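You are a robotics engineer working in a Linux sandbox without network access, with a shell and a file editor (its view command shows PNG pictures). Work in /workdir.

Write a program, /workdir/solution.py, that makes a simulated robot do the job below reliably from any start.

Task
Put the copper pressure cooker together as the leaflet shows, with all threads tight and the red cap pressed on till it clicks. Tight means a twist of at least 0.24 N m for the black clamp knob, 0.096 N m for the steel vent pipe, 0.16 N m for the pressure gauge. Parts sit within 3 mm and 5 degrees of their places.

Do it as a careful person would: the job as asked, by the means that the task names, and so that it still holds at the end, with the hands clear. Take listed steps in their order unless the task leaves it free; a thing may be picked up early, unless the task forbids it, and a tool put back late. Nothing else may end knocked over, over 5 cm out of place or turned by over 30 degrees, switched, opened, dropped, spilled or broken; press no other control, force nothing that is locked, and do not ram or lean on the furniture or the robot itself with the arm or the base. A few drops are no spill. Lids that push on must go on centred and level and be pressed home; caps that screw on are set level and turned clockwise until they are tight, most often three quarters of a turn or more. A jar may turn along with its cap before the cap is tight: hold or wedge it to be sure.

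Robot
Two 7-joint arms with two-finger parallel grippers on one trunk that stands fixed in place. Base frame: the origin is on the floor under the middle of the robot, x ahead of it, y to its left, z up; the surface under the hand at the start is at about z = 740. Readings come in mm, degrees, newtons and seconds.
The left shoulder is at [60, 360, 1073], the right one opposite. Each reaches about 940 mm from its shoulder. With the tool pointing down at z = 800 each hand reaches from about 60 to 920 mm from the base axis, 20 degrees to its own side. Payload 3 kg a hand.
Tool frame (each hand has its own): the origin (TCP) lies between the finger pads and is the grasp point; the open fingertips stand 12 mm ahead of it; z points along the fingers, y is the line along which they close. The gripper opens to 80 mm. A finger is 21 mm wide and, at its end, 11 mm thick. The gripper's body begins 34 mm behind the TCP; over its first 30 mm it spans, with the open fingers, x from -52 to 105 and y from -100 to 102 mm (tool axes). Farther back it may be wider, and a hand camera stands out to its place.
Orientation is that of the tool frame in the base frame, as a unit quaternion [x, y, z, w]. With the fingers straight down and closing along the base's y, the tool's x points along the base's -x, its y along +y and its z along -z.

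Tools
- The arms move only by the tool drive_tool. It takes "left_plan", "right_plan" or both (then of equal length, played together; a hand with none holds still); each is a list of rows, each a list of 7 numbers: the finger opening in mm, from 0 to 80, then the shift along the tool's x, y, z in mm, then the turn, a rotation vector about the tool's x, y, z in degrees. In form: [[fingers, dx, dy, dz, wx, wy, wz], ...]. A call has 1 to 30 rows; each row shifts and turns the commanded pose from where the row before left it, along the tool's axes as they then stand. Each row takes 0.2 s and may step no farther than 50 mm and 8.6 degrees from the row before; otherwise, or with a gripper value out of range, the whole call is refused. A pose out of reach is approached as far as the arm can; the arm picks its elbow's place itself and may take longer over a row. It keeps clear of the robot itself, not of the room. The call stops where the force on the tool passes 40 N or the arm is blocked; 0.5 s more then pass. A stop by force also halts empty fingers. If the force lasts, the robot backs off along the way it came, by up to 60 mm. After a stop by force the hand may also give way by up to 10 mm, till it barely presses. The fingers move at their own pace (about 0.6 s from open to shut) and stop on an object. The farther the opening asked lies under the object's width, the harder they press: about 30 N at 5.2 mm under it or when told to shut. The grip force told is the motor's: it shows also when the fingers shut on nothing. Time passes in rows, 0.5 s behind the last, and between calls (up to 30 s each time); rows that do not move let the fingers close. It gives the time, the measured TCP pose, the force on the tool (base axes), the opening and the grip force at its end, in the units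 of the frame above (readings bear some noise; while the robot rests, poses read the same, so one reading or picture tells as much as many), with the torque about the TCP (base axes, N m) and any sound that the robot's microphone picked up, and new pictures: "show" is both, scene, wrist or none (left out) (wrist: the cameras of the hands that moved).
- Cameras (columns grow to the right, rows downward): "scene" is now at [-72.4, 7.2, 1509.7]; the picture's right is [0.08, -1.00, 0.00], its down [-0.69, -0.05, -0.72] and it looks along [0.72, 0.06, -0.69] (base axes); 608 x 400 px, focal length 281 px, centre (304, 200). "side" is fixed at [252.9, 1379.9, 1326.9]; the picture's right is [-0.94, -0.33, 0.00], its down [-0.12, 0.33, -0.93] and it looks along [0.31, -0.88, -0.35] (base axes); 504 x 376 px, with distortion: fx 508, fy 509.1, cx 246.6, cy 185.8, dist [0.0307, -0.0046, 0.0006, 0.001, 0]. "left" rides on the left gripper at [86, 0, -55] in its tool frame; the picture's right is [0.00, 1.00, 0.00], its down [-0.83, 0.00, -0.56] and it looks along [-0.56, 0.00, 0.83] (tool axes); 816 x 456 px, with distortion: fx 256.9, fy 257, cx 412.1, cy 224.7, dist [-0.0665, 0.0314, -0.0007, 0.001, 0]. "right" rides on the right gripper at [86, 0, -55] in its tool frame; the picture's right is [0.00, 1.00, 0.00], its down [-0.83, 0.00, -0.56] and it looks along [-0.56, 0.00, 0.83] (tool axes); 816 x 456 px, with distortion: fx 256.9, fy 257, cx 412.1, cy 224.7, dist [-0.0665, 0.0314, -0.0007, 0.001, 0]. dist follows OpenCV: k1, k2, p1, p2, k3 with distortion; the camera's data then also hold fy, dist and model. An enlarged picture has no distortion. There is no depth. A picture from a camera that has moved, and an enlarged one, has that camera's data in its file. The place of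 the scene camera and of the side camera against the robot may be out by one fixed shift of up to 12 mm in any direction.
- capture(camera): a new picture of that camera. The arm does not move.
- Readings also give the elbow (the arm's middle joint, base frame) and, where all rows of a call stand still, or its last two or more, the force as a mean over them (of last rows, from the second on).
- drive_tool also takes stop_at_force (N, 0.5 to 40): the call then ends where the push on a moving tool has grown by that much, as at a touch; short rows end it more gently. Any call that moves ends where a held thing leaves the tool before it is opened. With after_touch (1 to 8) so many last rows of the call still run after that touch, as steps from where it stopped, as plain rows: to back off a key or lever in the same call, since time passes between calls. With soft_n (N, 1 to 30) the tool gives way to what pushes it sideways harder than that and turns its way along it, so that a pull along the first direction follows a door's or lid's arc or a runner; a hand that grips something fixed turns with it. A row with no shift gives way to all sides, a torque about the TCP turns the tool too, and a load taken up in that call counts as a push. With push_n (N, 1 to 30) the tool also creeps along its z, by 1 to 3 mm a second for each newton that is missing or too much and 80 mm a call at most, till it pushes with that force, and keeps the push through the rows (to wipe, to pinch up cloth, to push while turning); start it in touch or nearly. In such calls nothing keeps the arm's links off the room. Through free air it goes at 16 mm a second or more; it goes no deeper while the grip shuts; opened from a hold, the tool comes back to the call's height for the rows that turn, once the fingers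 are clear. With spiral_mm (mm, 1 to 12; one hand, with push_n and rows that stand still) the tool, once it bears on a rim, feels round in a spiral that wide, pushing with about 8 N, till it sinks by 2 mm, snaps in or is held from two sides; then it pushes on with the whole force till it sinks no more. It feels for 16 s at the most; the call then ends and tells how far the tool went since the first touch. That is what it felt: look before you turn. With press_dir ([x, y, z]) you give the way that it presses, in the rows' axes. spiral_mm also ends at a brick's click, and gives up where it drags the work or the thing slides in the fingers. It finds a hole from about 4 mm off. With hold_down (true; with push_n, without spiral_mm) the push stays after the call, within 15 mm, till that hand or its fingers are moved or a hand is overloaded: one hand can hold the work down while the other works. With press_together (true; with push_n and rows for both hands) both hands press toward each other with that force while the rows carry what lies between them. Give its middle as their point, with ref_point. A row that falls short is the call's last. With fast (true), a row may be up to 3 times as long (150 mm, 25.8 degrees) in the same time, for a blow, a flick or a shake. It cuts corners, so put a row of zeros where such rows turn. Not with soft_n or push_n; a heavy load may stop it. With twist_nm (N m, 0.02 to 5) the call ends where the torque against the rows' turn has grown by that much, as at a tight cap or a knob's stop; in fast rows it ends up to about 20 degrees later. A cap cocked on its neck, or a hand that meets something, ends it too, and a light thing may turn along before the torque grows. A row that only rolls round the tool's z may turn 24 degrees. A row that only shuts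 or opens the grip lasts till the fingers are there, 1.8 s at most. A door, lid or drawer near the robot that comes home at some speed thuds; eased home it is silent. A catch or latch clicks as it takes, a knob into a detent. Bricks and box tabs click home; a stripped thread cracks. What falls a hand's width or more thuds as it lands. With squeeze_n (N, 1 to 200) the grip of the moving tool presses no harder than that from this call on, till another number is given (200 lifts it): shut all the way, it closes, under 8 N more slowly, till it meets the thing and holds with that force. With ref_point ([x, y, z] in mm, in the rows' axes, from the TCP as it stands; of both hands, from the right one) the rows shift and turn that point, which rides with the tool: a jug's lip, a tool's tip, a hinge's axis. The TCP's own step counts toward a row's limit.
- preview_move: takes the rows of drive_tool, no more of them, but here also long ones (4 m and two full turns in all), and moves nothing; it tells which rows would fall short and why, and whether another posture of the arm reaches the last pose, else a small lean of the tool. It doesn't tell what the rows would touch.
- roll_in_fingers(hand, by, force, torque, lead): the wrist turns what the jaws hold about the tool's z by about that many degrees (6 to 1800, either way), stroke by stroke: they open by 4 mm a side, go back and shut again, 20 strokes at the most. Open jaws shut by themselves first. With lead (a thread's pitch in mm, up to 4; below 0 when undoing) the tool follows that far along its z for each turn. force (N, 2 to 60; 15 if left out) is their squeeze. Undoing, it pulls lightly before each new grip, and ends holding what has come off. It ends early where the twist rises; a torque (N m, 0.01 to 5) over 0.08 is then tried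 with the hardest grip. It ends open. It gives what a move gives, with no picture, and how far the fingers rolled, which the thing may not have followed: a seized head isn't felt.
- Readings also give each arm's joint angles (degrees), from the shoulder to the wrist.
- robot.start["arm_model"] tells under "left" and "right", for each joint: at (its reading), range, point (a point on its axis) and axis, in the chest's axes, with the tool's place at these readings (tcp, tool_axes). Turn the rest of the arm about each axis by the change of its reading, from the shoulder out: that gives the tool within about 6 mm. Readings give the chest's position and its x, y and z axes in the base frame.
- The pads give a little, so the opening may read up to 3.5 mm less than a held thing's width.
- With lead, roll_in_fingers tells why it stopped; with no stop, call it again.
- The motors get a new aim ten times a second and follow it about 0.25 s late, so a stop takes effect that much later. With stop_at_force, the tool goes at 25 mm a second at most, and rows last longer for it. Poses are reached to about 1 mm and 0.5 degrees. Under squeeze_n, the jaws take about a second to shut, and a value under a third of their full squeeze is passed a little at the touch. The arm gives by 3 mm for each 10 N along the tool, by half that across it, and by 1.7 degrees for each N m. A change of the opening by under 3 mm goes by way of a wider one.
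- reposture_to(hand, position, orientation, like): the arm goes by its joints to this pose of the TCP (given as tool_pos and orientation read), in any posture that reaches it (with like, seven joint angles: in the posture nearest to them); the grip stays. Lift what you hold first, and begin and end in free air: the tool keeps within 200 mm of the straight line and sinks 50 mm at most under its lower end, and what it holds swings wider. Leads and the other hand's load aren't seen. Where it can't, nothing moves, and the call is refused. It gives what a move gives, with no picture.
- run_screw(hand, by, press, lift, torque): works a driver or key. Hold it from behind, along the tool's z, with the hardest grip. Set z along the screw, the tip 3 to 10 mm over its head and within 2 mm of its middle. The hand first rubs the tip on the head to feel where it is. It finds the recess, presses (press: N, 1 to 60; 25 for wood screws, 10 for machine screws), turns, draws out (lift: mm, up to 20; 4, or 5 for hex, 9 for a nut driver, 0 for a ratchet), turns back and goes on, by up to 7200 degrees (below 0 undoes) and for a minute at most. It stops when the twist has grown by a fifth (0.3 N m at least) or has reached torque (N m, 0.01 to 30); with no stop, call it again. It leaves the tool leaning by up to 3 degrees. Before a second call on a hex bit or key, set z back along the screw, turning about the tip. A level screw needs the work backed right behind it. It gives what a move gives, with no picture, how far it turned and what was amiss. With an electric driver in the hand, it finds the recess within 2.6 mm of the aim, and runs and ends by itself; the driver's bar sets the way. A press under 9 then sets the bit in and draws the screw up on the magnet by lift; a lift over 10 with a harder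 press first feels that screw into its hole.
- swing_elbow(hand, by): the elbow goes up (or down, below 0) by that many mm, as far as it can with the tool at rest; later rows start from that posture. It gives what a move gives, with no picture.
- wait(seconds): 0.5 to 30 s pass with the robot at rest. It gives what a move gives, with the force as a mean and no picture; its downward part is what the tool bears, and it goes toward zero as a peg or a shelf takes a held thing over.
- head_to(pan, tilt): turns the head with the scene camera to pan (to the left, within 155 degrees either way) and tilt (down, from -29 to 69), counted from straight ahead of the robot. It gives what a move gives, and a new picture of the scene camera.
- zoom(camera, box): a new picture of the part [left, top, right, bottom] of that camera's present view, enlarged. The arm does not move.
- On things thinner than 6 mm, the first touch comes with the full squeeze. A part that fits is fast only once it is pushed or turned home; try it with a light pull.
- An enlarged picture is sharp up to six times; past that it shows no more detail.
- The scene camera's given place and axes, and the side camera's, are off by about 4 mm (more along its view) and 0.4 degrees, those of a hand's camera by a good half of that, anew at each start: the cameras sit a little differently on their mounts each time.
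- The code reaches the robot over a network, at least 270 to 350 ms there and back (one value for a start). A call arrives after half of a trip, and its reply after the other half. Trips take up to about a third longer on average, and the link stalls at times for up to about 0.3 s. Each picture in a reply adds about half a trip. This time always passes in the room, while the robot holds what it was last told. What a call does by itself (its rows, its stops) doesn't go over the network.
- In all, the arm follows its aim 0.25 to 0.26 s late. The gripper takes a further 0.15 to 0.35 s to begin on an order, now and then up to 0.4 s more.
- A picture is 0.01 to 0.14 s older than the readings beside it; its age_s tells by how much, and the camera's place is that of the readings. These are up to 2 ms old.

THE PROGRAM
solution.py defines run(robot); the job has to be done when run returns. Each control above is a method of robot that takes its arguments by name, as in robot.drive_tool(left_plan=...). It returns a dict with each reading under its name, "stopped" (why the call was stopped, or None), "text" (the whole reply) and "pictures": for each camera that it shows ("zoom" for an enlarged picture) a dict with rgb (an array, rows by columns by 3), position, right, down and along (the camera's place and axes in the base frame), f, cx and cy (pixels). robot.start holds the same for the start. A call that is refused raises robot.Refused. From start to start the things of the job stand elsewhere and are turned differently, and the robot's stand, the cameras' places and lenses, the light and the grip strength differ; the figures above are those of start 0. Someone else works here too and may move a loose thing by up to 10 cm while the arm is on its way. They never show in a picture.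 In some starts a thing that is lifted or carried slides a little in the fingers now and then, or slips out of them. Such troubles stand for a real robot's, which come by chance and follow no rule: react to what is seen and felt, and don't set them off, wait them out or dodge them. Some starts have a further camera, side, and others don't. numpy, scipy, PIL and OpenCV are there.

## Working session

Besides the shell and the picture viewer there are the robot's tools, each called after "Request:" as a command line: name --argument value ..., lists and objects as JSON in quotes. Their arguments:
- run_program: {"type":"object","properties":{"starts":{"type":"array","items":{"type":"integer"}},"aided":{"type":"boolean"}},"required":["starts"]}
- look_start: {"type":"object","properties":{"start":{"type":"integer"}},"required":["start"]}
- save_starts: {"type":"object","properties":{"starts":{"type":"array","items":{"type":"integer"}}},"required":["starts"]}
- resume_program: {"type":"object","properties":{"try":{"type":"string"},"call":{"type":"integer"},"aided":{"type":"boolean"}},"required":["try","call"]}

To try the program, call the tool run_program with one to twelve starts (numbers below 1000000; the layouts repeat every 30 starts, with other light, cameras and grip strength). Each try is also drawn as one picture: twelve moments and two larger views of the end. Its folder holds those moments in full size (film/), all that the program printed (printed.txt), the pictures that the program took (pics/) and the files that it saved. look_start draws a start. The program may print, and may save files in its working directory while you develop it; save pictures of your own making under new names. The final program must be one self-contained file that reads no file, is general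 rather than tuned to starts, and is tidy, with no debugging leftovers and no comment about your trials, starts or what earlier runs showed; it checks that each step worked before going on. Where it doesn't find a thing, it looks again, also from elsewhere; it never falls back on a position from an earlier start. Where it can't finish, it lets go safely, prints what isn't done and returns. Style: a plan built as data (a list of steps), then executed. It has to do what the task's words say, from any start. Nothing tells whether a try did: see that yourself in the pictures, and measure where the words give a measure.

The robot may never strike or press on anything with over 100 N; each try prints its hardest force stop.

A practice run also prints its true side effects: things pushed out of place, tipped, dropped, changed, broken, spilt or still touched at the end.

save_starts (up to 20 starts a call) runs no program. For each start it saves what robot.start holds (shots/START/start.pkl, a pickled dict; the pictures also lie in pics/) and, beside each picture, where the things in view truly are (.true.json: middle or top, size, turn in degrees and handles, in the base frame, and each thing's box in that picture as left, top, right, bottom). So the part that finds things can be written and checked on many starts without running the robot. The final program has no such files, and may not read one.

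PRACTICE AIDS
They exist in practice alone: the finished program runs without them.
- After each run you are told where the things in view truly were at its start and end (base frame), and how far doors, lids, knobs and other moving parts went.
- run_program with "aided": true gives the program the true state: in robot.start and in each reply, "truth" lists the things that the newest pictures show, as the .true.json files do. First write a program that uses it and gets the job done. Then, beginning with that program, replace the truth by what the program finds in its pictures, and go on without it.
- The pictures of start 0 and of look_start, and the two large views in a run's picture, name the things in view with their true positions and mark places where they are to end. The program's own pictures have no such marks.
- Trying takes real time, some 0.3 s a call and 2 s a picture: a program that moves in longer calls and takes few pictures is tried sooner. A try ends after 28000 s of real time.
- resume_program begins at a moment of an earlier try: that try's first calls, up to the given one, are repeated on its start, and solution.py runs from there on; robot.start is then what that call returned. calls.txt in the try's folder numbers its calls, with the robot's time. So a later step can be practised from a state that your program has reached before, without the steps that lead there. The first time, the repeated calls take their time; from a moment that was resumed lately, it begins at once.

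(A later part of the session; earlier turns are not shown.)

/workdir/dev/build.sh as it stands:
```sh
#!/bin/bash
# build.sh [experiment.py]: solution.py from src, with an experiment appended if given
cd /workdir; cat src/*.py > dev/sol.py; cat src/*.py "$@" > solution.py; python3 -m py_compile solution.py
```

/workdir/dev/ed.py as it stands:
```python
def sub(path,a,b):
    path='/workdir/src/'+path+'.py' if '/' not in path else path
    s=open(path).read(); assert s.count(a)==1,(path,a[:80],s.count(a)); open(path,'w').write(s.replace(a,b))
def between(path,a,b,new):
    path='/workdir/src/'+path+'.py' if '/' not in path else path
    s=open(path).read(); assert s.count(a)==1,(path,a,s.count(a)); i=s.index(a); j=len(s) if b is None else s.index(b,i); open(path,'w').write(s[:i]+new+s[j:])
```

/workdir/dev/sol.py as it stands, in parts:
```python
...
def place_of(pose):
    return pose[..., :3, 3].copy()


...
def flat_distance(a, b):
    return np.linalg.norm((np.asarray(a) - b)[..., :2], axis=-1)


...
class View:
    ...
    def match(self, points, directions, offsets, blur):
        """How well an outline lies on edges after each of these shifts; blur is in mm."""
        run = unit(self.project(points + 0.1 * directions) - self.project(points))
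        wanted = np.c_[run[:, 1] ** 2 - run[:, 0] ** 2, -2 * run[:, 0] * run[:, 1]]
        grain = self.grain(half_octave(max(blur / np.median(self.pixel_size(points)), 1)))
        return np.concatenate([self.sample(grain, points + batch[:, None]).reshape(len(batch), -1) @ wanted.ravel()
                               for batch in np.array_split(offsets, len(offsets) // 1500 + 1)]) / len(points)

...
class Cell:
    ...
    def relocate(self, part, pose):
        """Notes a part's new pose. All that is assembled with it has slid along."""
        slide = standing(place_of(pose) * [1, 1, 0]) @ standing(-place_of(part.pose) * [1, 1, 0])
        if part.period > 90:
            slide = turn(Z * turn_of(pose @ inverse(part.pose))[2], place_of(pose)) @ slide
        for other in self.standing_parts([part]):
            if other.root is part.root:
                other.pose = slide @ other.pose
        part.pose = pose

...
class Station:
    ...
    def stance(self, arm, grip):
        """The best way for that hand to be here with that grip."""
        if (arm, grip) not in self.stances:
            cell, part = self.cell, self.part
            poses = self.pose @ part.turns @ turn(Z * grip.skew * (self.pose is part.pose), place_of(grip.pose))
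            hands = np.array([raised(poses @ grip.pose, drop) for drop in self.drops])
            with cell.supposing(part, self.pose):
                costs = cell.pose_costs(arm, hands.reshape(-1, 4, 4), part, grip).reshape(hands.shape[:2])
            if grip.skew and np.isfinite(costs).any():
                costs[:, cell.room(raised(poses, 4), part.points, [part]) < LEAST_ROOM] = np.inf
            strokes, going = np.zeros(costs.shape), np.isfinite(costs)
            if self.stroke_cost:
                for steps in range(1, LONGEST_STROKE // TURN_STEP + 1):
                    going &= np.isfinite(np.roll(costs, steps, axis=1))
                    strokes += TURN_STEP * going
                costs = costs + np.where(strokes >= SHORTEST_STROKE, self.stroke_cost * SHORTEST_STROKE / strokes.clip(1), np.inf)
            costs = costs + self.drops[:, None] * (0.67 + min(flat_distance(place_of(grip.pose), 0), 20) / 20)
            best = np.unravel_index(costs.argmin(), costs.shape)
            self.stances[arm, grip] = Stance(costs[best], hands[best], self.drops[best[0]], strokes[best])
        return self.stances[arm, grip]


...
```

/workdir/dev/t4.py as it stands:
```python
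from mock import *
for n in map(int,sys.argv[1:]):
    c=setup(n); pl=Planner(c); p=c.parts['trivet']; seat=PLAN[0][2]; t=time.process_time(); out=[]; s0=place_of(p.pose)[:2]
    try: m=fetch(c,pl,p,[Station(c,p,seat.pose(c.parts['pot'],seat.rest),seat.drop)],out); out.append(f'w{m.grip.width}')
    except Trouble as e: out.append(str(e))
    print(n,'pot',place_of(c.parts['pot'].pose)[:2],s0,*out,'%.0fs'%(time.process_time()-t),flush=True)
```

Request:
run_program --starts '[4,12,9,25]' --aided true

```text
start 4: the program ran to its end; ended at 930 s after 527 calls; force stops 0; side effects: none; picture: runs/040_start4/film.png
truly, at the start (base frame, mm): copper cooker pot middle [776.0, 40.0, 800.0], turned -90.0 degrees; cross trivet middle [871.0, 245.0, 748.0], turned -45.0 degrees; steel steamer insert middle [921.0, -130.0, 771.0], turned -90.0 degrees; blue sealing ring middle [698.0, 344.0, 745.0], turned -73.0 degrees; steel cooker lid middle [726.0, -270.0, 764.0], turned -17.0 degrees; brass valve weight middle [583.0, 199.0, 753.0], turned -143.0 degrees; black clamp knob middle [678.0, 302.0, 749.0], turned -6.0 degrees; black clamp knob middle [818.0, 362.0, 749.0], turned 80.0 degrees; steel vent pipe middle [692.0, 369.0, 756.0], turned -18.0 degrees; red safety cap middle [593.0, 130.0, 752.0], turned -32.0 degrees; pressure gauge middle [629.0, -85.0, 771.0], turned -90.0 degrees
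truly, at the end (base frame, mm): copper cooker pot middle [776.0, 40.0, 800.0], turned -90.0 degrees; cross trivet middle [797.0, 527.0, 748.0], turned -1.0 degrees; steel steamer insert middle [921.0, -130.0, 771.0], turned -90.0 degrees; blue sealing ring middle [698.0, 344.0, 745.0], turned -73.0 degrees; steel cooker lid middle [726.0, -270.0, 764.0], turned -17.0 degrees; brass valve weight middle [583.0, 199.0, 753.0], turned -143.0 degrees; black clamp knob middle [678.0, 302.0, 749.0], turned -6.0 degrees; black clamp knob middle [818.0, 362.0, 749.0], turned 80.0 degrees; steel vent pipe middle [692.0, 369.0, 756.0], turned -18.0 degrees; red safety cap middle [593.0, 130.0, 752.0], turned -32.0 degrees; pressure gauge middle [629.0, -85.0, 771.0], turned -90.0 degrees

start 12: the program ran to its end; ended at 532 s after 266 calls; force stops 0; side effects: none; picture: runs/040_start12/film.png
truly, at the start (base frame, mm): copper cooker pot middle [740.0, 146.0, 800.0], turned -90.0 degrees; cross trivet middle [837.0, 393.0, 748.0], turned -64.0 degrees; steel steamer insert middle [885.0, -24.0, 771.0], turned -90.0 degrees; blue sealing ring middle [696.0, 421.0, 745.0], turned -78.0 degrees; steel cooker lid middle [706.0, -168.0, 764.0], turned -36.0 degrees; brass valve weight middle [593.0, 121.0, 761.0], turned -90.0 degrees; black clamp knob middle [592.0, 478.0, 749.0], turned 20.0 degrees; black clamp knob middle [575.0, 389.0, 749.0], turned -108.0 degrees; steel vent pipe middle [673.0, 403.0, 756.0], turned 166.0 degrees; red safety cap middle [545.0, 67.0, 748.0], turned -132.0 degrees; pressure gauge middle [593.0, 21.0, 771.0], turned -90.0 degrees
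truly, at the end (base frame, mm): copper cooker pot middle [740.0, 146.0, 800.0], turned -90.0 degrees; cross trivet middle [873.0, 591.0, 748.0], turned -90.0 degrees; steel steamer insert middle [885.0, -24.0, 771.0], turned -90.0 degrees; blue sealing ring middle [696.0, 421.0, 745.0], turned -78.0 degrees; steel cooker lid middle [706.0, -168.0, 764.0], turned -36.0 degrees; brass valve weight middle [593.0, 121.0, 761.0], turned -90.0 degrees; black clamp knob middle [592.0, 478.0, 749.0], turned 20.0 degrees; black clamp knob middle [575.0, 389.0, 749.0], turned -108.0 degrees; steel vent pipe middle [673.0, 403.0, 756.0], turned 166.0 degrees; red safety cap middle [545.0, 67.0, 748.0], turned -132.0 degrees; pressure gauge middle [593.0, 21.0, 771.0], turned -90.0 degrees
CRASH IndexError('list index out of range')

start 9: the program ran to its end; ended at 1028 s after 566 calls; force stops 0; side effects: none; picture: runs/040_start9/film.png
truly, at the start (base frame, mm): copper cooker pot middle [740.0, 146.0, 800.0], turned -90.0 degrees; cross trivet middle [896.0, 372.0, 748.0], turned -45.0 degrees; steel steamer insert middle [880.0, -84.0, 771.0], turned -122.0 degrees; blue sealing ring middle [689.0, 441.0, 745.0], turned -102.0 degrees; steel cooker lid middle [663.0, -231.0, 764.0], turned -128.0 degrees; brass valve weight middle [593.0, 121.0, 761.0], turned -90.0 degrees; black clamp knob middle [707.0, 439.0, 749.0], turned 118.0 degrees; black clamp knob middle [830.0, 457.0, 749.0], turned -19.0 degrees; steel vent pipe middle [594.0, 295.0, 764.0], turned 46.0 degrees; red safety cap middle [581.0, 252.0, 756.0], turned -105.0 degrees; pressure gauge middle [593.0, 21.0, 771.0], turned -90.0 degrees
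truly, at the end (base frame, mm): copper cooker pot middle [740.0, 146.0, 800.0], turned -90.0 degrees; cross trivet middle [786.0, 587.0, 748.0], turned 1.0 degrees; steel steamer insert middle [880.0, -84.0, 771.0], turned -122.0 degrees; blue sealing ring middle [689.0, 441.0, 745.0], turned -102.0 degrees; steel cooker lid middle [663.0, -231.0, 764.0], turned -128.0 degrees; brass valve weight middle [593.0, 121.0, 761.0], turned -90.0 degrees; black clamp knob middle [707.0, 439.0, 749.0], turned 118.0 degrees; black clamp knob middle [830.0, 457.0, 749.0], turned -19.0 degrees; steel vent pipe middle [594.0, 295.0, 764.0], turned 46.0 degrees; red safety cap middle [581.0, 252.0, 756.0], turned -105.0 degrees; pressure gauge middle [593.0, 21.0, 771.0], turned -90.0 degrees

start 25: the program ran to its end; ended at 862 s after 498 calls; force stops 0; side effects: none; picture: runs/040_start25/film.png
truly, at the start (base frame, mm): copper cooker pot middle [740.0, 4.0, 800.0], turned -90.0 degrees; cross trivet middle [852.0, 213.0, 748.0], turned -45.0 degrees; steel steamer insert middle [885.0, -166.0, 771.0], turned -90.0 degrees; blue sealing ring middle [695.0, 336.0, 745.0], turned -106.0 degrees; steel cooker lid middle [689.0, -314.0, 764.0], turned -27.0 degrees; brass valve weight middle [592.0, 59.0, 761.0], turned -96.0 degrees; black clamp knob middle [548.0, 229.0, 749.0], turned -157.0 degrees; black clamp knob middle [611.0, 289.0, 751.0], turned -94.0 degrees; steel vent pipe middle [645.0, 209.0, 756.0], turned 127.0 degrees; red safety cap middle [593.0, -71.0, 756.0], turned -90.0 degrees; pressure gauge middle [593.0, -121.0, 771.0], turned -90.0 degrees
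truly, at the end (base frame, mm): copper cooker pot middle [740.0, 4.0, 800.0], turned -90.0 degrees; cross trivet middle [797.0, 505.0, 748.0], turned -90.0 degrees; steel steamer insert middle [885.0, -166.0, 771.0], turned -90.0 degrees; blue sealing ring middle [695.0, 336.0, 745.0], turned -106.0 degrees; steel cooker lid middle [689.0, -314.0, 764.0], turned -27.0 degrees; brass valve weight middle [592.0, 59.0, 761.0], turned -96.0 degrees; black clamp knob middle [548.0, 229.0, 749.0], turned -157.0 degrees; black clamp knob middle [611.0, 289.0, 751.0], turned -94.0 degrees; steel vent pipe middle [645.0, 209.0, 756.0], turned 127.0 degrees; red safety cap middle [593.0, -71.0, 756.0], turned -90.0 degrees; pressure gauge middle [593.0, -121.0, 771.0], turned -90.0 degrees
```

```bash
cd /workdir; cat > dev/res.py <<'EOF'
import sys,re,numpy as np,collections
D=collections.defaultdict(list)
for l in sys.stdin:
    m=re.match(r'RESULT (\S+) \[([^\]]*)\]',l)
    if m: D[m[1]].append(np.array(m[2].split(),float))
    else: print(l.strip())
for k in D: print(k,np.sort(np.hypot(*np.array(D[k]).T)).round(1),np.mean(D[k],0).round(1))
EOF
grep -h RESULT runs/040_*/log.txt | python dev/res.py; grep -h RESULT runs/040_start4/log.txt | head -4; tail -22 runs/040_start12/log.txt | cut -c1-170; grep -n "TROUBLE\|!" runs/040_*/log.txt | cut -c1-200
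```

```text
RESULT L8s6 the trivet is not where it was
RESULT L16s3 the trivet is not where it was
L8s0 [0.4 0.4 0.4 0.4 0.5 0.5 0.6 0.7 0.9 1.  1.  1.1 1.1 1.2 1.3 1.5 2.3] [ 0.4 -0.1]
L8s3 [0.  0.2 0.4 0.4 0.4 0.5 0.5 0.6 0.6 0.7 0.8 0.9 1.3 1.3 1.5 1.5 1.7] [-0.3  0.1]
L16s3 [0.1 0.3 0.3 0.4 0.5 0.5 0.7 0.7 0.9 1.  1.1 1.2 1.4 1.5 3.1 4.4] [0.2 0.2]
L8s6 [0.5 0.5 0.6 0.7 0.7 0.8 0.8 0.9 1.1 1.1 1.3 1.4 1.4 1.5 1.7 1.7] [ 0.2 -0.2]
RESULT L8s0 [ 1.1 -0.2] spin 2.1 tilt 0.3 w 24.9 24.9 gf 23.9
RESULT L8s3 [-0.  0.] spin 0.3 tilt 0.2 w 25.1 25.8 gf 3.2
RESULT L16s3 [-0.1 -0.3] spin 0.7 tilt 0.2 w 26.4 26.9 gf 3.5
RESULT L8s6 [-0.5 -0.6] spin 0.6 tilt 0.3 w 24.7 24.9 gf 7.7
RESULT L8s6 the trivet is not where it was
[493s c244 cpu101] RECOVER 
[531s c266 cpu102]   large pot [739.9 145.5 739.6] T0.4 y-90.1
[531s c266 cpu102]   large ring [696.1 421.3 739.8] T0.1 y-0.0
[531s c266 cpu103]   large lid [ 706.3 -168.5  740.1] T0.0 y-35.6
[531s c266 cpu103]   large insert [885.3 -25.2 739.9] T0.6 y-0.0
[531s c266 cpu106]   large trivet [873.2 590.6 739.6] T0.1 y0.1
[531s c266 cpu106]   large board [593.5 145.7 740.3] T0.1 y90.0
[531s c266 cpu106]   large leaflet [992.3 156.5 740. ] T0.0 y4.5
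Traceback (most recent call last):
  File "solution.py", line 2265, in wrapped
    try: run(robot)
         ~~~^^^^^^^
  File "solution.py", line 2285, in experiment
    f.take(p,m)
    ~~~~~~^^^^^
  File "solution.py", line 1808, in take
    self.approach(part, move, move.stances[0].hand)
                              ~~~~~~~~~~~~^^^
IndexError: list index out of range

[531s c266 cpu110] mem 284 ELBOW (501.0, 126, [-30.2, 60.2, 14.0, 73.6]) (396.2, 20, [5.3, -27.0, -19.0, 152.6])
```

```bash
cd /workdir/dev; grep -h -B3 -A12 "RESULT L16s3 the" ../runs/040_*/log.txt | grep -E "track|large trivet" | cut -c1-160; cat > /tmp/e.py <<'EOF'
from ed import *
sub('j_planner','''            costs = costs + self.drops[:, None] * (0.67 + min(flat_distance(place_of(grip.pose), 0), 20) / 20)''',
'''            costs = costs + (self.drops * (0.67 + self.drops / 64 + min(flat_distance(place_of(grip.pose), 0), 20) / 20))[:, None]''')
sub('l_plan','drop=58','drop=64')
EOF
PYTHONPATH=. python /tmp/e.py; ./build.sh; (timeout 550 python t4.py 2 16 9 0 > /tmp/t4a.txt 2>&1 &) ; timeout 550 python t4.py 5 29 1 14; sleep 15; cat /tmp/t4a.txt
```

```text
[930s c518 cpu120]   track trivet [785.3 587.5 739.7] T0.1 y-1.6 d[-0.5  0.  -0.2] r[-0.1 -0.1 -1.7] s0.32 FAILED
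[969s c541 cpu123]   large trivet [785.9 587.7 740.1] T0.1 y-2.9
[999s c549 cpu132]   track trivet [786.  587.  740.2] T0.0 y-2.9 d[ 0.1 -0.6  0.1] r[ 0.  0. -0.] s0.61
[1003s c551 cpu132]   track trivet [786.  587.  739.9] T0.4 y-3.0 d[ 0.1  0.  -0.3] r[-0.3  0.2 -0.1] s0.69
5 pot [740. -66.] [881. 154.] l8/8(7) >[810. 456.]T0 l8/8d46(70) w26 118s
29 pot [740. 146.] [887. 378.] l16/16(8) >[834. 324.]T0 l0/0d42(57) w26 97s
1 pot [740.   4.] [855. 217.] l8/8(5) >[810. 468.]T0 l0/0d42(57) w26 105s
14 pot [776.  40.] [871. 245.] l16/16(6) >[798. 516.]T0 l0/0d42(57) w26 82s
2 pot [776. -31.] [895. 178.] l16/16(10) >[798. 492.]T0 l8/8d46(70) w26 98s
16 pot [776. -31.] [888. 183.] l8/8(8) >[810. 480.]T0 l8/8d46(71) w26 102s
9 pot [740. 146.] [896. 372.] l8/8(8) >[822. 336.]T0 l0/0d42(57) w26 96s
0 pot [740. 146.] [851. 349.] l0/0d42(61) w26 82s
```

```bash
cd /workdir/dev; python - <<'EOF'
from ed import *
sub('i_scout','''        if part.period > 90:
            spun''','''        if part.period >= 90:
            spun''')
EOF
./build.sh dev/spy.py
```

```text
(no output)
```

Request:
run_program --starts '[60,61,62,63,64,65,66,67,68,89]' --aided true

```text
start 60: the program ran to its end; ended at 1910 s after 898 calls; force stops 0; side effects: none; picture: runs/041_start60/film.png
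truly, at the start (base frame, mm): copper cooker pot middle [740.0, 146.0, 800.0], turned -90.0 degrees; cross trivet middle [851.0, 349.0, 748.0], turned -47.0 degrees; steel steamer insert middle [883.0, -63.0, 771.0], turned -103.0 degrees; blue sealing ring middle [752.0, 483.0, 745.0], turned -65.0 degrees; steel cooker lid middle [701.0, -266.0, 764.0], turned 127.0 degrees; brass valve weight middle [594.0, 119.0, 761.0], turned -87.0 degrees; black clamp knob middle [584.0, 366.0, 749.0], turned -5.0 degrees; black clamp knob middle [732.0, 499.0, 749.0], turned 54.0 degrees; steel vent pipe middle [597.0, 198.0, 764.0], turned -106.0 degrees; red safety cap middle [576.0, 255.0, 756.0], turned 15.0 degrees; pressure gauge middle [593.0, 21.0, 771.0], turned -90.0 degrees
truly, at the end (base frame, mm): copper cooker pot middle [739.0, 146.0, 800.0], turned -94.0 degrees; cross trivet middle [737.0, 146.0, 753.0], turned -94.0 degrees; steel steamer insert middle [740.0, 145.0, 792.0], turned -74.0 degrees; blue sealing ring middle [738.0, 146.0, 835.0], turned -84.0 degrees; steel cooker lid middle [739.0, 147.0, 858.0], turned -93.0 degrees; brass valve weight middle [711.0, 191.0, 884.0], turned -135.0 degrees; black clamp knob middle [745.0, 256.0, 854.0], turned -128.0 degrees; black clamp knob middle [732.0, 36.0, 854.0], turned -27.0 degrees; steel vent pipe middle [711.0, 192.0, 870.0], turned -73.0 degrees; red safety cap middle [706.0, 105.0, 862.0], turned -77.0 degrees; pressure gauge middle [792.0, 144.0, 877.0], turned -23.0 degrees

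start 61: the program ran to its end; ended at 1997 s after 925 calls; force stops 0; side effects: none; picture: runs/041_start61/film.png
truly, at the start (base frame, mm): copper cooker pot middle [740.0, 4.0, 800.0], turned -90.0 degrees; cross trivet middle [855.0, 217.0, 748.0], turned -29.0 degrees; steel steamer insert middle [890.0, -174.0, 771.0], turned -70.0 degrees; blue sealing ring middle [690.0, 284.0, 745.0], turned -91.0 degrees; steel cooker lid middle [710.0, -353.0, 764.0], turned 131.0 degrees; brass valve weight middle [593.0, -21.0, 761.0], turned -90.0 degrees; black clamp knob middle [647.0, 198.0, 751.0], turned -77.0 degrees; black clamp knob middle [700.0, 274.0, 749.0], turned -87.0 degrees; steel vent pipe middle [580.0, -215.0, 756.0], turned 50.0 degrees; red safety cap middle [543.0, 73.0, 748.0], turned -126.0 degrees; pressure gauge middle [543.0, -168.0, 763.0], turned 154.0 degrees
truly, at the end (base frame, mm): copper cooker pot middle [740.0, 5.0, 800.0], turned -93.0 degrees; cross trivet middle [739.0, 5.0, 753.0], turned -3.0 degrees; steel steamer insert middle [741.0, 5.0, 792.0], turned -42.0 degrees; blue sealing ring middle [740.0, 4.0, 835.0], turned -108.0 degrees; steel cooker lid middle [740.0, 4.0, 858.0], turned -93.0 degrees; brass valve weight middle [712.0, 50.0, 884.0], turned -33.0 degrees; black clamp knob middle [734.0, -105.0, 854.0], turned -70.0 degrees; black clamp knob middle [746.0, 115.0, 854.0], turned 168.0 degrees; steel vent pipe middle [712.0, 49.0, 870.0], turned 123.0 degrees; red safety cap middle [708.0, -38.0, 862.0], turned -69.0 degrees; pressure gauge middle [793.0, 1.0, 877.0], turned -173.0 degrees

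start 62: the program ran to its end; ended at 1949 s after 911 calls; force stops 0; side effects: none; picture: runs/041_start62/film.png
truly, at the start (base frame, mm): copper cooker pot middle [776.0, -31.0, 800.0], turned -90.0 degrees; cross trivet middle [895.0, 178.0, 748.0], turned -53.0 degrees; steel steamer insert middle [921.0, -201.0, 771.0], turned -90.0 degrees; blue sealing ring middle [741.0, 298.0, 745.0], turned -105.0 degrees; steel cooker lid middle [728.0, -316.0, 764.0], turned -23.0 degrees; brass valve weight middle [649.0, 135.0, 757.0], turned -86.0 degrees; black clamp knob middle [650.0, 246.0, 749.0], turned -89.0 degrees; black clamp knob middle [735.0, 320.0, 749.0], turned 154.0 degrees; steel vent pipe middle [683.0, 164.0, 756.0], turned -81.0 degrees; red safety cap middle [626.0, -104.0, 756.0], turned -91.0 degrees; pressure gauge middle [629.0, -156.0, 771.0], turned -90.0 degrees
truly, at the end (base frame, mm): copper cooker pot middle [775.0, -31.0, 800.0], turned -92.0 degrees; cross trivet middle [775.0, -31.0, 753.0], turned -92.0 degrees; steel steamer insert middle [774.0, -30.0, 792.0], turned -62.0 degrees; blue sealing ring middle [774.0, -31.0, 835.0], turned -152.0 degrees; steel cooker lid middle [774.0, -30.0, 858.0], turned -92.0 degrees; brass valve weight middle [746.0, 14.0, 884.0], turned -72.0 degrees; black clamp knob middle [779.0, 79.0, 854.0], turned 48.0 degrees; black clamp knob middle [771.0, -141.0, 854.0], turned 117.0 degrees; steel vent pipe middle [745.0, 14.0, 870.0], turned 10.0 degrees; red safety cap middle [743.0, -73.0, 862.0], turned -64.0 degrees; pressure gauge middle [827.0, -32.0, 877.0], turned -86.0 degrees

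start 63: the program ran to its end; ended at 2012 s after 950 calls; force stops 0; side effects: none; picture: runs/041_start63/film.png
truly, at the start (base frame, mm): copper cooker pot middle [740.0, 4.0, 800.0], turned -90.0 degrees; cross trivet middle [861.0, 225.0, 748.0], turned -41.0 degrees; steel steamer insert middle [885.0, -166.0, 771.0], turned -90.0 degrees; blue sealing ring middle [652.0, 312.0, 745.0], turned -83.0 degrees; steel cooker lid middle [703.0, -303.0, 764.0], turned -14.0 degrees; brass valve weight middle [647.0, 317.0, 753.0], turned 102.0 degrees; black clamp knob middle [583.0, 117.0, 757.0], turned -90.0 degrees; black clamp knob middle [556.0, 205.0, 749.0], turned 17.0 degrees; steel vent pipe middle [801.0, 315.0, 756.0], turned -58.0 degrees; red safety cap middle [593.0, -71.0, 756.0], turned -90.0 degrees; pressure gauge middle [593.0, -121.0, 771.0], turned -90.0 degrees
truly, at the end (base frame, mm): copper cooker pot middle [741.0, 6.0, 800.0], turned -93.0 degrees; cross trivet middle [740.0, 6.0, 753.0], turned -93.0 degrees; steel steamer insert middle [741.0, 5.0, 792.0], turned -78.0 degrees; blue sealing ring middle [740.0, 6.0, 835.0], turned -101.0 degrees; steel cooker lid middle [741.0, 6.0, 858.0], turned -93.0 degrees; brass valve weight middle [714.0, 50.0, 884.0], turned 85.0 degrees; black clamp knob middle [747.0, 115.0, 854.0], turned 130.0 degrees; black clamp knob middle [735.0, -104.0, 854.0], turned 30.0 degrees; steel vent pipe middle [713.0, 51.0, 870.0], turned -18.0 degrees; red safety cap middle [709.0, -36.0, 862.0], turned -64.0 degrees; pressure gauge middle [794.0, 3.0, 877.0], turned -62.0 degrees
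mount vent pipe: the vent pipe is not where it was.

start 64: the program ran to its end; ended at 2545 s after 1129 calls; force stops 0; side effects: none; picture: runs/041_start64/film.png
truly, at the start (base frame, mm): copper cooker pot middle [776.0, 40.0, 800.0], turned -90.0 degrees; cross trivet middle [871.0, 245.0, 748.0], turned -45.0 degrees; steel steamer insert middle [921.0, -130.0, 771.0], turned -90.0 degrees; blue sealing ring middle [698.0, 344.0, 745.0], turned -73.0 degrees; steel cooker lid middle [726.0, -270.0, 764.0], turned -17.0 degrees; brass valve weight middle [583.0, 199.0, 753.0], turned -143.0 degrees; black clamp knob middle [678.0, 302.0, 749.0], turned -6.0 degrees; black clamp knob middle [818.0, 362.0, 749.0], turned 80.0 degrees; steel vent pipe middle [692.0, 369.0, 756.0], turned -18.0 degrees; red safety cap middle [593.0, 130.0, 752.0], turned -32.0 degrees; pressure gauge middle [629.0, -85.0, 771.0], turned -90.0 degrees
truly, at the end (base frame, mm): copper cooker pot middle [775.0, 40.0, 800.0], turned -94.0 degrees; cross trivet middle [775.0, 41.0, 753.0], turned -94.0 degrees; steel steamer insert middle [775.0, 40.0, 792.0], turned -46.0 degrees; blue sealing ring middle [776.0, 41.0, 835.0], turned -81.0 degrees; steel cooker lid middle [776.0, 40.0, 858.0], turned -94.0 degrees; brass valve weight middle [748.0, 85.0, 884.0], turned 118.0 degrees; black clamp knob middle [783.0, 150.0, 854.0], turned -40.0 degrees; black clamp knob middle [768.0, -70.0, 854.0], turned 67.0 degrees; steel vent pipe middle [748.0, 85.0, 870.0], turned 10.0 degrees; red safety cap middle [742.0, -1.0, 862.0], turned -108.0 degrees; pressure gauge middle [828.0, 37.0, 877.0], turned 11.0 degrees
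mount trivet: the left hand was stopped on its way.
mount insert: the insert is not where it was.
mount vent pipe: the left hand was stopped on its way.
mount vent pipe: the left hand was stopped on its way.

start 65: the program ran to its end; ended at 1981 s after 908 calls; force stops 0; side effects: none; picture: runs/041_start65/film.png
truly, at the start (base frame, mm): copper cooker pot middle [740.0, -66.0, 800.0], turned -90.0 degrees; cross trivet middle [881.0, 154.0, 748.0], turned 145.0 degrees; steel steamer insert middle [885.0, -237.0, 771.0], turned -90.0 degrees; blue sealing ring middle [683.0, 262.0, 745.0], turned -118.0 degrees; steel cooker lid middle [695.0, -354.0, 764.0], turned -19.0 degrees; brass valve weight middle [595.0, -73.0, 761.0], turned -89.0 degrees; black clamp knob middle [656.0, 122.0, 749.0], turned 17.0 degrees; black clamp knob middle [703.0, 237.0, 749.0], turned 43.0 degrees; steel vent pipe middle [573.0, 131.0, 756.0], turned 0.0 degrees; red safety cap middle [545.0, -131.0, 748.0], turned -67.0 degrees; pressure gauge middle [593.0, -191.0, 771.0], turned -90.0 degrees
truly, at the end (base frame, mm): copper cooker pot middle [741.0, -65.0, 800.0], turned -92.0 degrees; cross trivet middle [742.0, -65.0, 753.0], turned 178.0 degrees; steel steamer insert middle [742.0, -65.0, 792.0], turned -47.0 degrees; blue sealing ring middle [741.0, -65.0, 835.0], turned -135.0 degrees; steel cooker lid middle [741.0, -64.0, 858.0], turned -92.0 degrees; brass valve weight middle [712.0, -19.0, 884.0], turned -16.0 degrees; black clamp knob middle [745.0, 45.0, 854.0], turned -158.0 degrees; black clamp knob middle [737.0, -175.0, 855.0], turned -21.0 degrees; steel vent pipe middle [713.0, -19.0, 870.0], turned 67.0 degrees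; red safety cap middle [709.0, -106.0, 862.0], turned 20.0 degrees; pressure gauge middle [794.0, -66.0, 877.0], turned -61.0 degrees

start 66: the program ran to its end; ended at 2126 s after 951 calls; force stops 0; side effects: none; picture: runs/041_start66/film.png
truly, at the start (base frame, mm): copper cooker pot middle [776.0, 110.0, 800.0], turned -90.0 degrees; cross trivet middle [894.0, 319.0, 748.0], turned -45.0 degrees; steel steamer insert middle [887.0, -109.0, 771.0], turned -69.0 degrees; blue sealing ring middle [738.0, 435.0, 745.0], turned -96.0 degrees; steel cooker lid middle [715.0, -281.0, 764.0], turned -57.0 degrees; brass valve weight middle [629.0, 85.0, 761.0], turned -90.0 degrees; black clamp knob middle [597.0, 330.0, 749.0], turned 177.0 degrees; black clamp knob middle [642.0, 430.0, 751.0], turned 47.0 degrees; steel vent pipe middle [585.0, 199.0, 756.0], turned 176.0 degrees; red safety cap middle [577.0, 49.0, 748.0], turned -159.0 degrees; pressure gauge middle [629.0, -15.0, 771.0], turned -90.0 degrees
truly, at the end (base frame, mm): copper cooker pot middle [775.0, 109.0, 800.0], turned -91.0 degrees; cross trivet middle [774.0, 109.0, 753.0], turned -91.0 degrees; steel steamer insert middle [775.0, 109.0, 792.0], turned -40.0 degrees; blue sealing ring middle [774.0, 109.0, 835.0], turned -128.0 degrees; steel cooker lid middle [775.0, 110.0, 858.0], turned -91.0 degrees; brass valve weight middle [746.0, 154.0, 884.0], turned -154.0 degrees; black clamp knob middle [776.0, 219.0, 854.0], turned -28.0 degrees; black clamp knob middle [773.0, -1.0, 854.0], turned 150.0 degrees; steel vent pipe middle [745.0, 154.0, 870.0], turned 174.0 degrees; red safety cap middle [744.0, 67.0, 862.0], turned 140.0 degrees; pressure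 gauge middle [828.0, 110.0, 877.0], turned 7.0 degrees

start 67: the program ran to its end; ended at 1884 s after 847 calls; force stops 0; side effects: none; picture: runs/041_start67/film.png
truly, at the start (base frame, mm): copper cooker pot middle [776.0, -31.0, 800.0], turned -90.0 degrees; cross trivet middle [912.0, 189.0, 748.0], turned -45.0 degrees; steel steamer insert middle [920.0, -229.0, 771.0], turned -84.0 degrees; blue sealing ring middle [725.0, 262.0, 745.0], turned -94.0 degrees; steel cooker lid middle [734.0, -355.0, 764.0], turned -38.0 degrees; brass valve weight middle [681.0, 244.0, 753.0], turned -141.0 degrees; black clamp knob middle [629.0, 94.0, 757.0], turned -90.0 degrees; black clamp knob middle [744.0, 274.0, 749.0], turned -171.0 degrees; steel vent pipe middle [584.0, 150.0, 756.0], turned -122.0 degrees; red safety cap middle [629.0, -106.0, 756.0], turned -90.0 degrees; pressure gauge middle [607.0, -159.0, 771.0], turned -137.0 degrees
truly, at the end (base frame, mm): copper cooker pot middle [776.0, -33.0, 800.0], turned -92.0 degrees; cross trivet middle [777.0, -32.0, 753.0], turned -92.0 degrees; steel steamer insert middle [776.0, -33.0, 792.0], turned -55.0 degrees; blue sealing ring middle [776.0, -33.0, 835.0], turned -141.0 degrees; steel cooker lid middle [776.0, -31.0, 858.0], turned -92.0 degrees; brass valve weight middle [748.0, 12.0, 884.0], turned -158.0 degrees; black clamp knob middle [779.0, 77.0, 854.0], turned 124.0 degrees; black clamp knob middle [773.0, -143.0, 854.0], turned 163.0 degrees; steel vent pipe middle [747.0, 13.0, 870.0], turned -65.0 degrees; red safety cap middle [745.0, -74.0, 863.0], turned -62.0 degrees; pressure gauge middle [829.0, -33.0, 877.0], turned -134.0 degrees

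start 68: the program ran to its end; ended at 2171 s after 1041 calls; force stops 0; side effects: none; picture: runs/041_start68/film.png
truly, at the start (base frame, mm): copper cooker pot middle [740.0, 146.0, 800.0], turned -90.0 degrees; cross trivet middle [876.0, 359.0, 748.0], turned -55.0 degrees; steel steamer insert middle [885.0, -24.0, 771.0], turned -90.0 degrees; blue sealing ring middle [657.0, 463.0, 745.0], turned -98.0 degrees; steel cooker lid middle [701.0, -175.0, 764.0], turned -26.0 degrees; brass valve weight middle [641.0, 302.0, 753.0], turned 57.0 degrees; black clamp knob middle [700.0, 377.0, 751.0], turned -128.0 degrees; black clamp knob middle [557.0, 342.0, 749.0], turned 6.0 degrees; steel vent pipe middle [666.0, 488.0, 756.0], turned 131.0 degrees; red safety cap middle [593.0, 71.0, 756.0], turned -90.0 degrees; pressure gauge middle [593.0, 21.0, 771.0], turned -90.0 degrees
truly, at the end (base frame, mm): copper cooker pot middle [740.0, 147.0, 800.0], turned -93.0 degrees; cross trivet middle [740.0, 147.0, 753.0], turned -93.0 degrees; steel steamer insert middle [739.0, 147.0, 792.0], turned -62.0 degrees; blue sealing ring middle [740.0, 146.0, 835.0], turned -116.0 degrees; steel cooker lid middle [740.0, 148.0, 858.0], turned -93.0 degrees; brass valve weight middle [712.0, 192.0, 884.0], turned 25.0 degrees; black clamp knob middle [746.0, 256.0, 854.0], turned 88.0 degrees; black clamp knob middle [734.0, 37.0, 854.0], turned -58.0 degrees; steel vent pipe middle [712.0, 192.0, 870.0], turned 157.0 degrees; red safety cap middle [707.0, 106.0, 862.0], turned 146.0 degrees; pressure gauge middle [793.0, 145.0, 877.0], turned -29.0 degrees
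mount trivet: the trivet does not come up.
mount lid: the right hand was stopped on its way.

start 89: the program ran to its end; ended at 2012 s after 939 calls; force stops 0; side effects: none; picture: runs/041_start89/film.png
truly, at the start (base frame, mm): copper cooker pot middle [740.0, 146.0, 800.0], turned -90.0 degrees; cross trivet middle [887.0, 378.0, 748.0], turned -52.0 degrees; steel steamer insert middle [885.0, -24.0, 771.0], turned -90.0 degrees; blue sealing ring middle [690.0, 422.0, 745.0], turned -78.0 degrees; steel cooker lid middle [700.0, -149.0, 764.0], turned -25.0 degrees; brass valve weight middle [562.0, 382.0, 753.0], turned 118.0 degrees; black clamp knob middle [546.0, 282.0, 749.0], turned -168.0 degrees; black clamp knob middle [681.0, 326.0, 751.0], turned -62.0 degrees; steel vent pipe middle [716.0, 435.0, 756.0], turned -82.0 degrees; red safety cap middle [541.0, -11.0, 748.0], turned -151.0 degrees; pressure gauge middle [593.0, 21.0, 771.0], turned -90.0 degrees
truly, at the end (base frame, mm): copper cooker pot middle [740.0, 145.0, 800.0], turned -92.0 degrees; cross trivet middle [741.0, 145.0, 753.0], turned -92.0 degrees; steel steamer insert middle [741.0, 143.0, 792.0], turned -62.0 degrees; blue sealing ring middle [740.0, 145.0, 835.0], turned -97.0 degrees; steel cooker lid middle [740.0, 145.0, 858.0], turned -92.0 degrees; brass valve weight middle [711.0, 189.0, 884.0], turned 101.0 degrees; black clamp knob middle [744.0, 255.0, 854.0], turned 67.0 degrees; black clamp knob middle [737.0, 35.0, 854.0], turned -59.0 degrees; steel vent pipe middle [712.0, 190.0, 870.0], turned -58.0 degrees; red safety cap middle [708.0, 103.0, 862.0], turned -76.0 degrees; pressure gauge middle [793.0, 143.0, 877.0],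 turned -27.0 degrees
mount vent pipe: the vent pipe is not where it was.
```

```bash
cd /workdir; for s in 64 68; do echo == $s; grep -B7 "TROUBLE" runs/041_start$s/log.txt | grep -v "large\|  id " | cut -c1-190; done
```

```text
== 64
[158s c55 cpu69] MOUNT trivet
[158s c55 cpu141]   move trivet l0/0(6) w3.5 at [798. 528. 740.]
[191s c57 cpu141]   track trivet [870.9 244.6 739.7] T0.1 y-44.9 d[-0.  0.  0.] r[0. 0. 0.] s0.69
[196s c59 cpu142]   track trivet [870.6 245.1 740.5] T0.2 y-44.9 d[-0.1  0.1  0.1] r[ 0.1  0.  -0. ] s0.68
[204s c62 cpu142]   lower 12.0 touch=False F[-0.1  0.2 -0.2] [840.6 276.7 757.9]
[209s c66 cpu143]   hold trivet  d[12.4 -0.2 27.8] r[ 0.6 21.5 -0.7] s0.48 w0.0
[212s c67 cpu143]    ! drive_tool ['stopped in row 1 (left hand): the held thing left the tool; the commanded pose is now the measured one']
[212s c67 cpu143]   TROUBLE the left hand was stopped on its way
--
[444s c169 cpu271]   lower 12.0 touch=False F[-0.8  0.  -0.7] [ 911.9 -133.2  801. ]
[448s c172 cpu271]   hold insert  d[ 0.2 -0.3  0.1] r[ 0. -0. -0.] s0.71 w18.5
[452s c174 cpu272]   hold insert  d[ 0.1  0.1 -0.1] r[-0.  -0.1  0. ] s0.70 w18.5
[458s c176 cpu272]   lower 18.0 touch=True F[ 0.4 -0.4  0.3] load [ 809.4 -455.3  739.9] T0.1 y0.1
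[462s c178 cpu272]   move insert r16/16(2) w19.7 at [775.   39.7 760.6]
[468s c181 cpu273]   track insert [ 809.2 -455.8  739.8] T0.9 y0.1 d[-0.2 -0.  -0.1] r[-0.9 -0.2  0. ] s0.57
[472s c183 cpu275]   track insert [ 808.7 -455.7  740.4] T1.2 y0.0 d[-0.1 -0.1 -6. ] r[-5.8  0.9 -0. ] s0.31 FAILED
[472s c183 cpu275]   TROUBLE the insert is not where it was
--
[1470s c653 cpu415] MOUNT vent pipe
[1470s c653 cpu416]   move vent pipe l0/0s105(3) w19.8 at [749.2  85.9 856.5]
[1481s c656 cpu417]   track vent pipe [692.6 368.7 738.7] T0.4 y-0.0 d[ 0.2 -0.3 -0.9] r[ 0.4  0.  -0. ] s0.52
[1486s c658 cpu417]   track vent pipe [693.  368.6 738.9] T0.8 y0.0 d[ 0.6 -0.5 -0.5] r[ 0.8 -0.2  0. ] s0.52
[1497s c664 cpu417]   lower 12.0 touch=False F[ 0.6 -0.4 -0.2] [692.7 368.4 759. ]
[1501s c667 cpu418]   hold vent pipe  d[-0.4 -0.1 -0.1] r[-0.  -0.5 -0. ] s0.74 w17.5
[1505s c668 cpu418]    ! drive_tool ['stopped in row 10 (left hand): the held thing left the tool; the commanded pose is now the measured one']
[1505s c668 cpu418]   TROUBLE the left hand was stopped on its way
--
[1575s c702 cpu429] MOUNT vent pipe
[1575s c702 cpu431]   move vent pipe l0/0s105(3) w19.8 at [748.6  86.9 856.8]
[1585s c704 cpu431]   track vent pipe [708.8 281.  739. ] T0.3 y-0.0 d[ 0.5 -0.2 -0.3] r[ 0.2  0.1 -0. ] s0.54
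[1589s c706 cpu432]   track vent pipe [708.7 281.1 739.4] T0.3 y-0.0 d[-0. -0.  0.] r[0.2 0.2 0. ] s0.55
[1602s c713 cpu432]   lower 12.0 touch=False F[0.4 0.6 0.4] [709.2 280.2 753.8]
[1607s c717 cpu432]   hold vent pipe  d[-0.3 -0.5 -0.3] r[ 0.1 -0.5  0. ] s0.79 w18.4
[1611s c718 cpu432]    ! drive_tool ['heard: thud', 'stopped in row 10 (left hand): the held thing left the tool; the commanded pose is now the measured one']
[1611s c718 cpu432]   TROUBLE the left hand was stopped on its way
== 68
[157s c57 cpu67] MOUNT trivet
[157s c57 cpu139]   move trivet l8/8(7) w26 at [822. 360. 740.]
[191s c59 cpu140]   track trivet [876.1 358.6 740.2] T0.1 y35.0 d[-0.1  0.   0.1] r[-0.  0. -0.] s0.67
[196s c61 cpu141]   track trivet [876.4 358.7 739.6] T0.5 y34.9 d[ 0.1 -0.  -0.1] r[-0.2  0.  -0. ] s0.66
[203s c64 cpu141]   lower 12.0 touch=False F[-0.5  0.1  0.3] [875.  357.2 758. ]
[213s c71 cpu141]    ! drive_tool ['stopped in row 7 (left hand): the held thing left the tool; the commanded pose is now the measured one']
[217s c73 cpu141]   TROUBLE the trivet does not come up
--
[636s c265 cpu306]   track pot [740.2 144.9 741.4] T0.5 y-90.3 d[-0. -0.  0.] r[-0.  0. -0.] s0.58
[636s c265 cpu314]   move lid r25/25(4) w31.4 at [740.2 145.7 835.3]
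[656s c268 cpu315]   track lid [ 700.8 -174.6  740.1] T0.3 y-26.5 d[ 0. -0.  0.] r[0. 0. 0.] s0.87
[661s c270 cpu317]   track lid [ 701.  -174.9  740.3] T0.2 y-26.4 d[ 0. -0.  0.] r[0. 0. 0.] s0.85
[672s c275 cpu317]   lower 12.0 touch=False F[0.1 0.  0.1] [ 701.8 -177.9  787.4]
[678s c280 cpu318]   hold lid  d[-0.   0.1 -0. ] r[-0.  -0.1  0. ] s0.76 w31.6
[682s c281 cpu318]    ! drive_tool ['stopped in row 8 (right hand): the held thing left the tool; the commanded pose is now the measured one']
[682s c281 cpu318]   TROUBLE the right hand was stopped on its way
```

```bash
cd /workdir; grep -E "torque|SCREW|INSPECTED (first|second)" runs/041_start65/log.txt | cut -c1-230; echo; sed -n '/PRESS cap/,/MOUNT gauge/p' runs/041_start67/log.txt | cut -c1-220; grep -h "INSPECTED \(trivet\|insert\)" runs/041_*/log.txt | sed -E 's/^\[[^]]*\] *//' | cut -c1-130
```

```text
[648s c281 cpu234]   INSPECTED first knob [-1.2  0.1 -0.8] [ 0.  -0.1  0. ]  TRUE first knob [741.0, 43.0, 862.0] y-74.0 T0 err[ 0.1  0.2 -0.2]  TRUE pot [740.0, -67.0, 800.0] y-90.0 T0 err[ 0.9  0.1 -0.1]
[648s c281 cpu234] SCREW first knob
[783s c346 cpu245]   INSPECTED first knob [-1.6  0.5  1. ] [-0. -0. -0.]  TRUE first knob [741.0, 43.0, 856.0] y-25.0 T0 err[0.1 0.2 0.1]  TRUE pot [741.0, -67.0, 800.0] y-90.0 T0 err[-0.6 -0.3 -0.1]
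[921s c403 cpu282]   INSPECTED second knob [ 0.5 -0.5 -0.5] [-0.2 -0.1 -0. ]  TRUE second knob [740.0, -176.0, 862.0] y-75.0 T0 err[-0.  -0.2  0.2]  TRUE pot [741.0, -66.0, 800.0] y-90.0 T0 err[-0.9  0.3  0. ]
[921s c403 cpu282] SCREW second knob
[1071s c478 cpu292]   INSPECTED second knob [ 0.1 -0.6  1.1] [-0.3 -0.7  0. ]  TRUE second knob [741.0, -176.0, 855.0] y-178.0 T0 err[-0.5  0.   0.8]  TRUE pot [741.0, -66.0, 800.0] y-90.0 T0 err[-0.3  0.6  0. ]
[1071s c478 cpu292] SCREW first knob
[1130s c504 cpu297]   torque 0.030 gf24.1 goal 0.323 turned 2220 -0.04 -0.00 -0.02 0.06 0.00 F [-1.1  0.1 -0.6]
[1150s c515 cpu297]   torque 0.385 gf23.8 goal 0.323 turned 2420 0.40 0.37 F [ 2.9 -1.3  0.5]
[1164s c524 cpu303]   INSPECTED first knob [-0.7  0.3  0.3] [-0.   0.2  0. ]  TRUE first knob [744.0, 45.0, 854.0] y-157.0 T0 err[-0.4 -0.1  0.2]  TRUE pot [741.0, -65.0, 800.0] y-91.0 T0 err[ 0.  -0.3 -0.1]
[1164s c524 cpu303] SCREW second knob
[1223s c550 cpu308]   torque 0.335 gf23.9 goal 0.323 turned 2220 0.24 0.27 0.27 0.35 0.32 F [ 0.  -0.3  1.1]
[1234s c558 cpu314]   INSPECTED second knob [ 0.3 -0.5  0.8] [-0.3 -0.4 -0. ]  TRUE second knob [738.0, -175.0, 855.0] y-21.0 T0 err[ 0.1  0.3 -0.2]  TRUE pot [741.0, -65.0, 800.0] y-91.0 T0 err[-0.5  0.7 -0. ]
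[1234s c558 cpu314] SCREW first knob
[1272s c571 cpu319]   torque 0.370 gf23.7 goal 0.323 turned 2420 -0.12 0.34 0.40 F [ 2.4 -0.6 -1.2]
[1285s c579 cpu325]   INSPECTED first knob [0.7 0.4 0.3] [-0.1  0.2  0. ]  TRUE first knob [745.0, 45.0, 854.0] y-158.0 T0 err[0.2 0.1 0.4]  TRUE pot [741.0, -65.0, 800.0] y-92.0 T0 err[-0.3 -0.2  0.1]
[1359s c616 cpu341] SCREW vent pipe
[1489s c686 cpu347]   torque 0.000 gf24.1 goal 0.150 turned 1100 -0.03 -0.01 0.00 -0.08 0.01 F [-2.3  1.3  0.9]
[1514s c701 cpu347]   torque 0.175 gf24.2 goal 0.150 turned 1300 0.35 F [-0.2  1.2  0.1]
[1738s c808 cpu385] SCREW gauge
[1878s c860 cpu392]   torque 0.235 gf13.1 goal 0.227 turned 1100 0.19 0.15 0.18 0.29 F [2.  0.8 0.9]

[1509s c688 cpu338] PRESS cap
[1509s c688 cpu338]   visit cap r0(0) w0.0 at [744.7 -73.7 855.4]
[1520s c690 cpu338]   track cap [744.  -76.  855.9] T7.1 y28.1 d[-0.4 -1.4  0.4] r[-6.9  2.   0. ] s0.77
[1524s c692 cpu338]   track cap [744.8 -73.2 855. ] T1.7 y28.3 d[-0.   0.2 -0.5] r[ 1.5 -0.3 -0. ] s0.90
[1530s c694 cpu338]   lower 12.0 touch=False F[-0.5 -0.2  0. ] [745.1 -73.6 886.8]
[1532s c695 cpu338]    ! drive_tool ['heard: snap']
[1532s c695 cpu338]   lower 14.0 touch=True F[-0.6  0.5  0.1] [745.1 -73.9 883.1]
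[1552s c705 cpu342]   track lid [775.9 -31.  834.2] T0.2 y-91.2 d[-0.  0.  0.] r[-0. -0.  0.] s0.76
[1552s c705 cpu342]   track cap [745.  -74.1 855.3] T1.7 y28.4 d[ 0.2 -0.1  0.8] r[-1.1 -1.3  0. ] s0.77
[1552s c705 cpu342]   INSPECTED cap [ 0.2 -0.1  0.6] [-0.   0.1 -0. ]  TRUE cap [745.0, -74.0, 863.0] y-62.0 T0 err[-0.2  0.1  0.4]  TRUE lid [776.0, -31.0, 858.0] y-91.0 T0 err[-0.   0.   0.6]
[1552s c705 cpu342] MOUNT gauge
INSPECTED trivet [-1.5 -0.5  1. ] [ 0.3 -0.2  0.1]  TRUE trivet [739.0, 146.0, 753.0] y-90.0 T0 err[-0.3 -0.2 -0.4]  TRUE pot [740
INSPECTED insert [ 1.  -0.4 -0. ] [ 0.1 -0.4  0. ]  TRUE insert [741.0, 145.0, 792.0] y-70.0 T0 err[ 0.4  0.5 -0. ]  TRUE pot [740
INSPECTED trivet [-0.4 -0.3  1. ] [ 0.5  0.2 -0.1]  TRUE trivet [739.0, 4.0, 753.0] y0.0 T0 err[0.4 0.3 0. ]  TRUE pot [740.0, 4.0
INSPECTED insert [0.7 0.4 0.5] [-0.2  0.2  0. ]  TRUE insert [741.0, 5.0, 792.0] y-39.0 T0 err[ 0.  -0.2  0.5]  TRUE pot [740.0, 4
INSPECTED trivet [0.1 0.1 1.3] [-0.2  0.1 -0.2]  TRUE trivet [775.0, -31.0, 753.0] y-90.0 T0 err[0.4 0.1 0.3]  TRUE pot [776.0, -3
INSPECTED insert [-0.5  1.2  0.4] [-0.3  0.2 -0. ]  TRUE insert [775.0, -30.0, 792.0] y-60.0 T0 err[-0.1 -0.   0.2]  TRUE pot [776
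INSPECTED trivet [-0.4  0.3  0.8] [0.1 0.3 0. ]  TRUE trivet [739.0, 4.0, 753.0] y-90.0 T0 err[ 0.5  0.4 -0.1]  TRUE pot [740.0, 4
INSPECTED insert [-0.2 -0.3  0.1] [-0.1  0.2  0. ]  TRUE insert [740.0, 4.0, 792.0] y-75.0 T0 err[-0.2 -0.1  0.1]  TRUE pot [740.0
INSPECTED trivet [0.2 1.2 0.6] [-0.2  0.4  0.3]  TRUE trivet [775.0, 41.0, 753.0] y-90.0 T0 err[ 0.2 -0.1 -0.7]  TRUE pot [776.0, 
INSPECTED insert [0.1 0.4 0.1] [0.3 0.1 0. ]  TRUE insert [776.0, 40.0, 792.0] y-42.0 T0 err[-0.5 -0.   0. ]  TRUE pot [776.0, 40.
INSPECTED trivet [0.8 0.1 0.7] [0.1 0.3 0.1]  TRUE trivet [741.0, -66.0, 753.0] y180.0 T0 err[ 0.1 -0.4 -0.2]  TRUE pot [740.0, -6
INSPECTED insert [ 0.  -0.4  0.4] [-0.1  0.1  0. ]  TRUE insert [740.0, -67.0, 792.0] y-45.0 T0 err[-0.1  0.5  0.4]  TRUE pot [740
INSPECTED trivet [ 0.3 -0.2  0.6] [-0.2  0.4  0.1]  TRUE trivet [775.0, 110.0, 753.0] y-90.0 T0 err[ 0.2 -0.2 -0.7]  TRUE pot [776
INSPECTED insert [-0.2 -0.2  0.1] [-0.   0.4 -0. ]  TRUE insert [775.0, 110.0, 792.0] y-39.0 T0 err[ 0.1  0.1 -0. ]  TRUE pot [776
INSPECTED trivet [0.7 0.5 1.2] [0.  0.2 0.1]  TRUE trivet [776.0, -31.0, 753.0] y-90.0 T0 err[-0.1  0.4  0.4]  TRUE pot [776.0, -3
INSPECTED insert [-0.2  0.3  0.3] [0.4 0.2 0. ]  TRUE insert [775.0, -31.0, 792.0] y-54.0 T0 err[0.4 0.6 0.4]  TRUE pot [776.0, -3
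INSPECTED trivet [-0.2 -0.3  1.1] [0.3 0.  0. ]  TRUE trivet [740.0, 146.0, 753.0] y-90.0 T0 err[-0.1 -0.2  0.2]  TRUE pot [740.0,
INSPECTED insert [-0.7  0.3  0.2] [-0.3 -0.1 -0. ]  TRUE insert [739.0, 146.0, 792.0] y-59.0 T0 err[ 0.5 -0.2  0.3]  TRUE pot [740
INSPECTED trivet [0.9 0.2 1.3] [ 0.3 -0.  -0. ]  TRUE trivet [741.0, 146.0, 753.0] y-90.0 T0 err[-0.2  0.1  0.4]  TRUE pot [740.0,
INSPECTED insert [ 1.5 -0.2  0.6] [ 0.1  0.7 -0. ]  TRUE insert [742.0, 146.0, 792.0] y-60.0 T0 err[-0.4 -0.6  0.6]  TRUE pot [740
INSPECTED insert [-0.1 -0.8  0.5] [-0.2  0.3 -0. ]  TRUE insert [740.0, 145.0, 792.0] y-60.0 T0 err[ 0.1 -0.2  0.6]  TRUE pot [740
```

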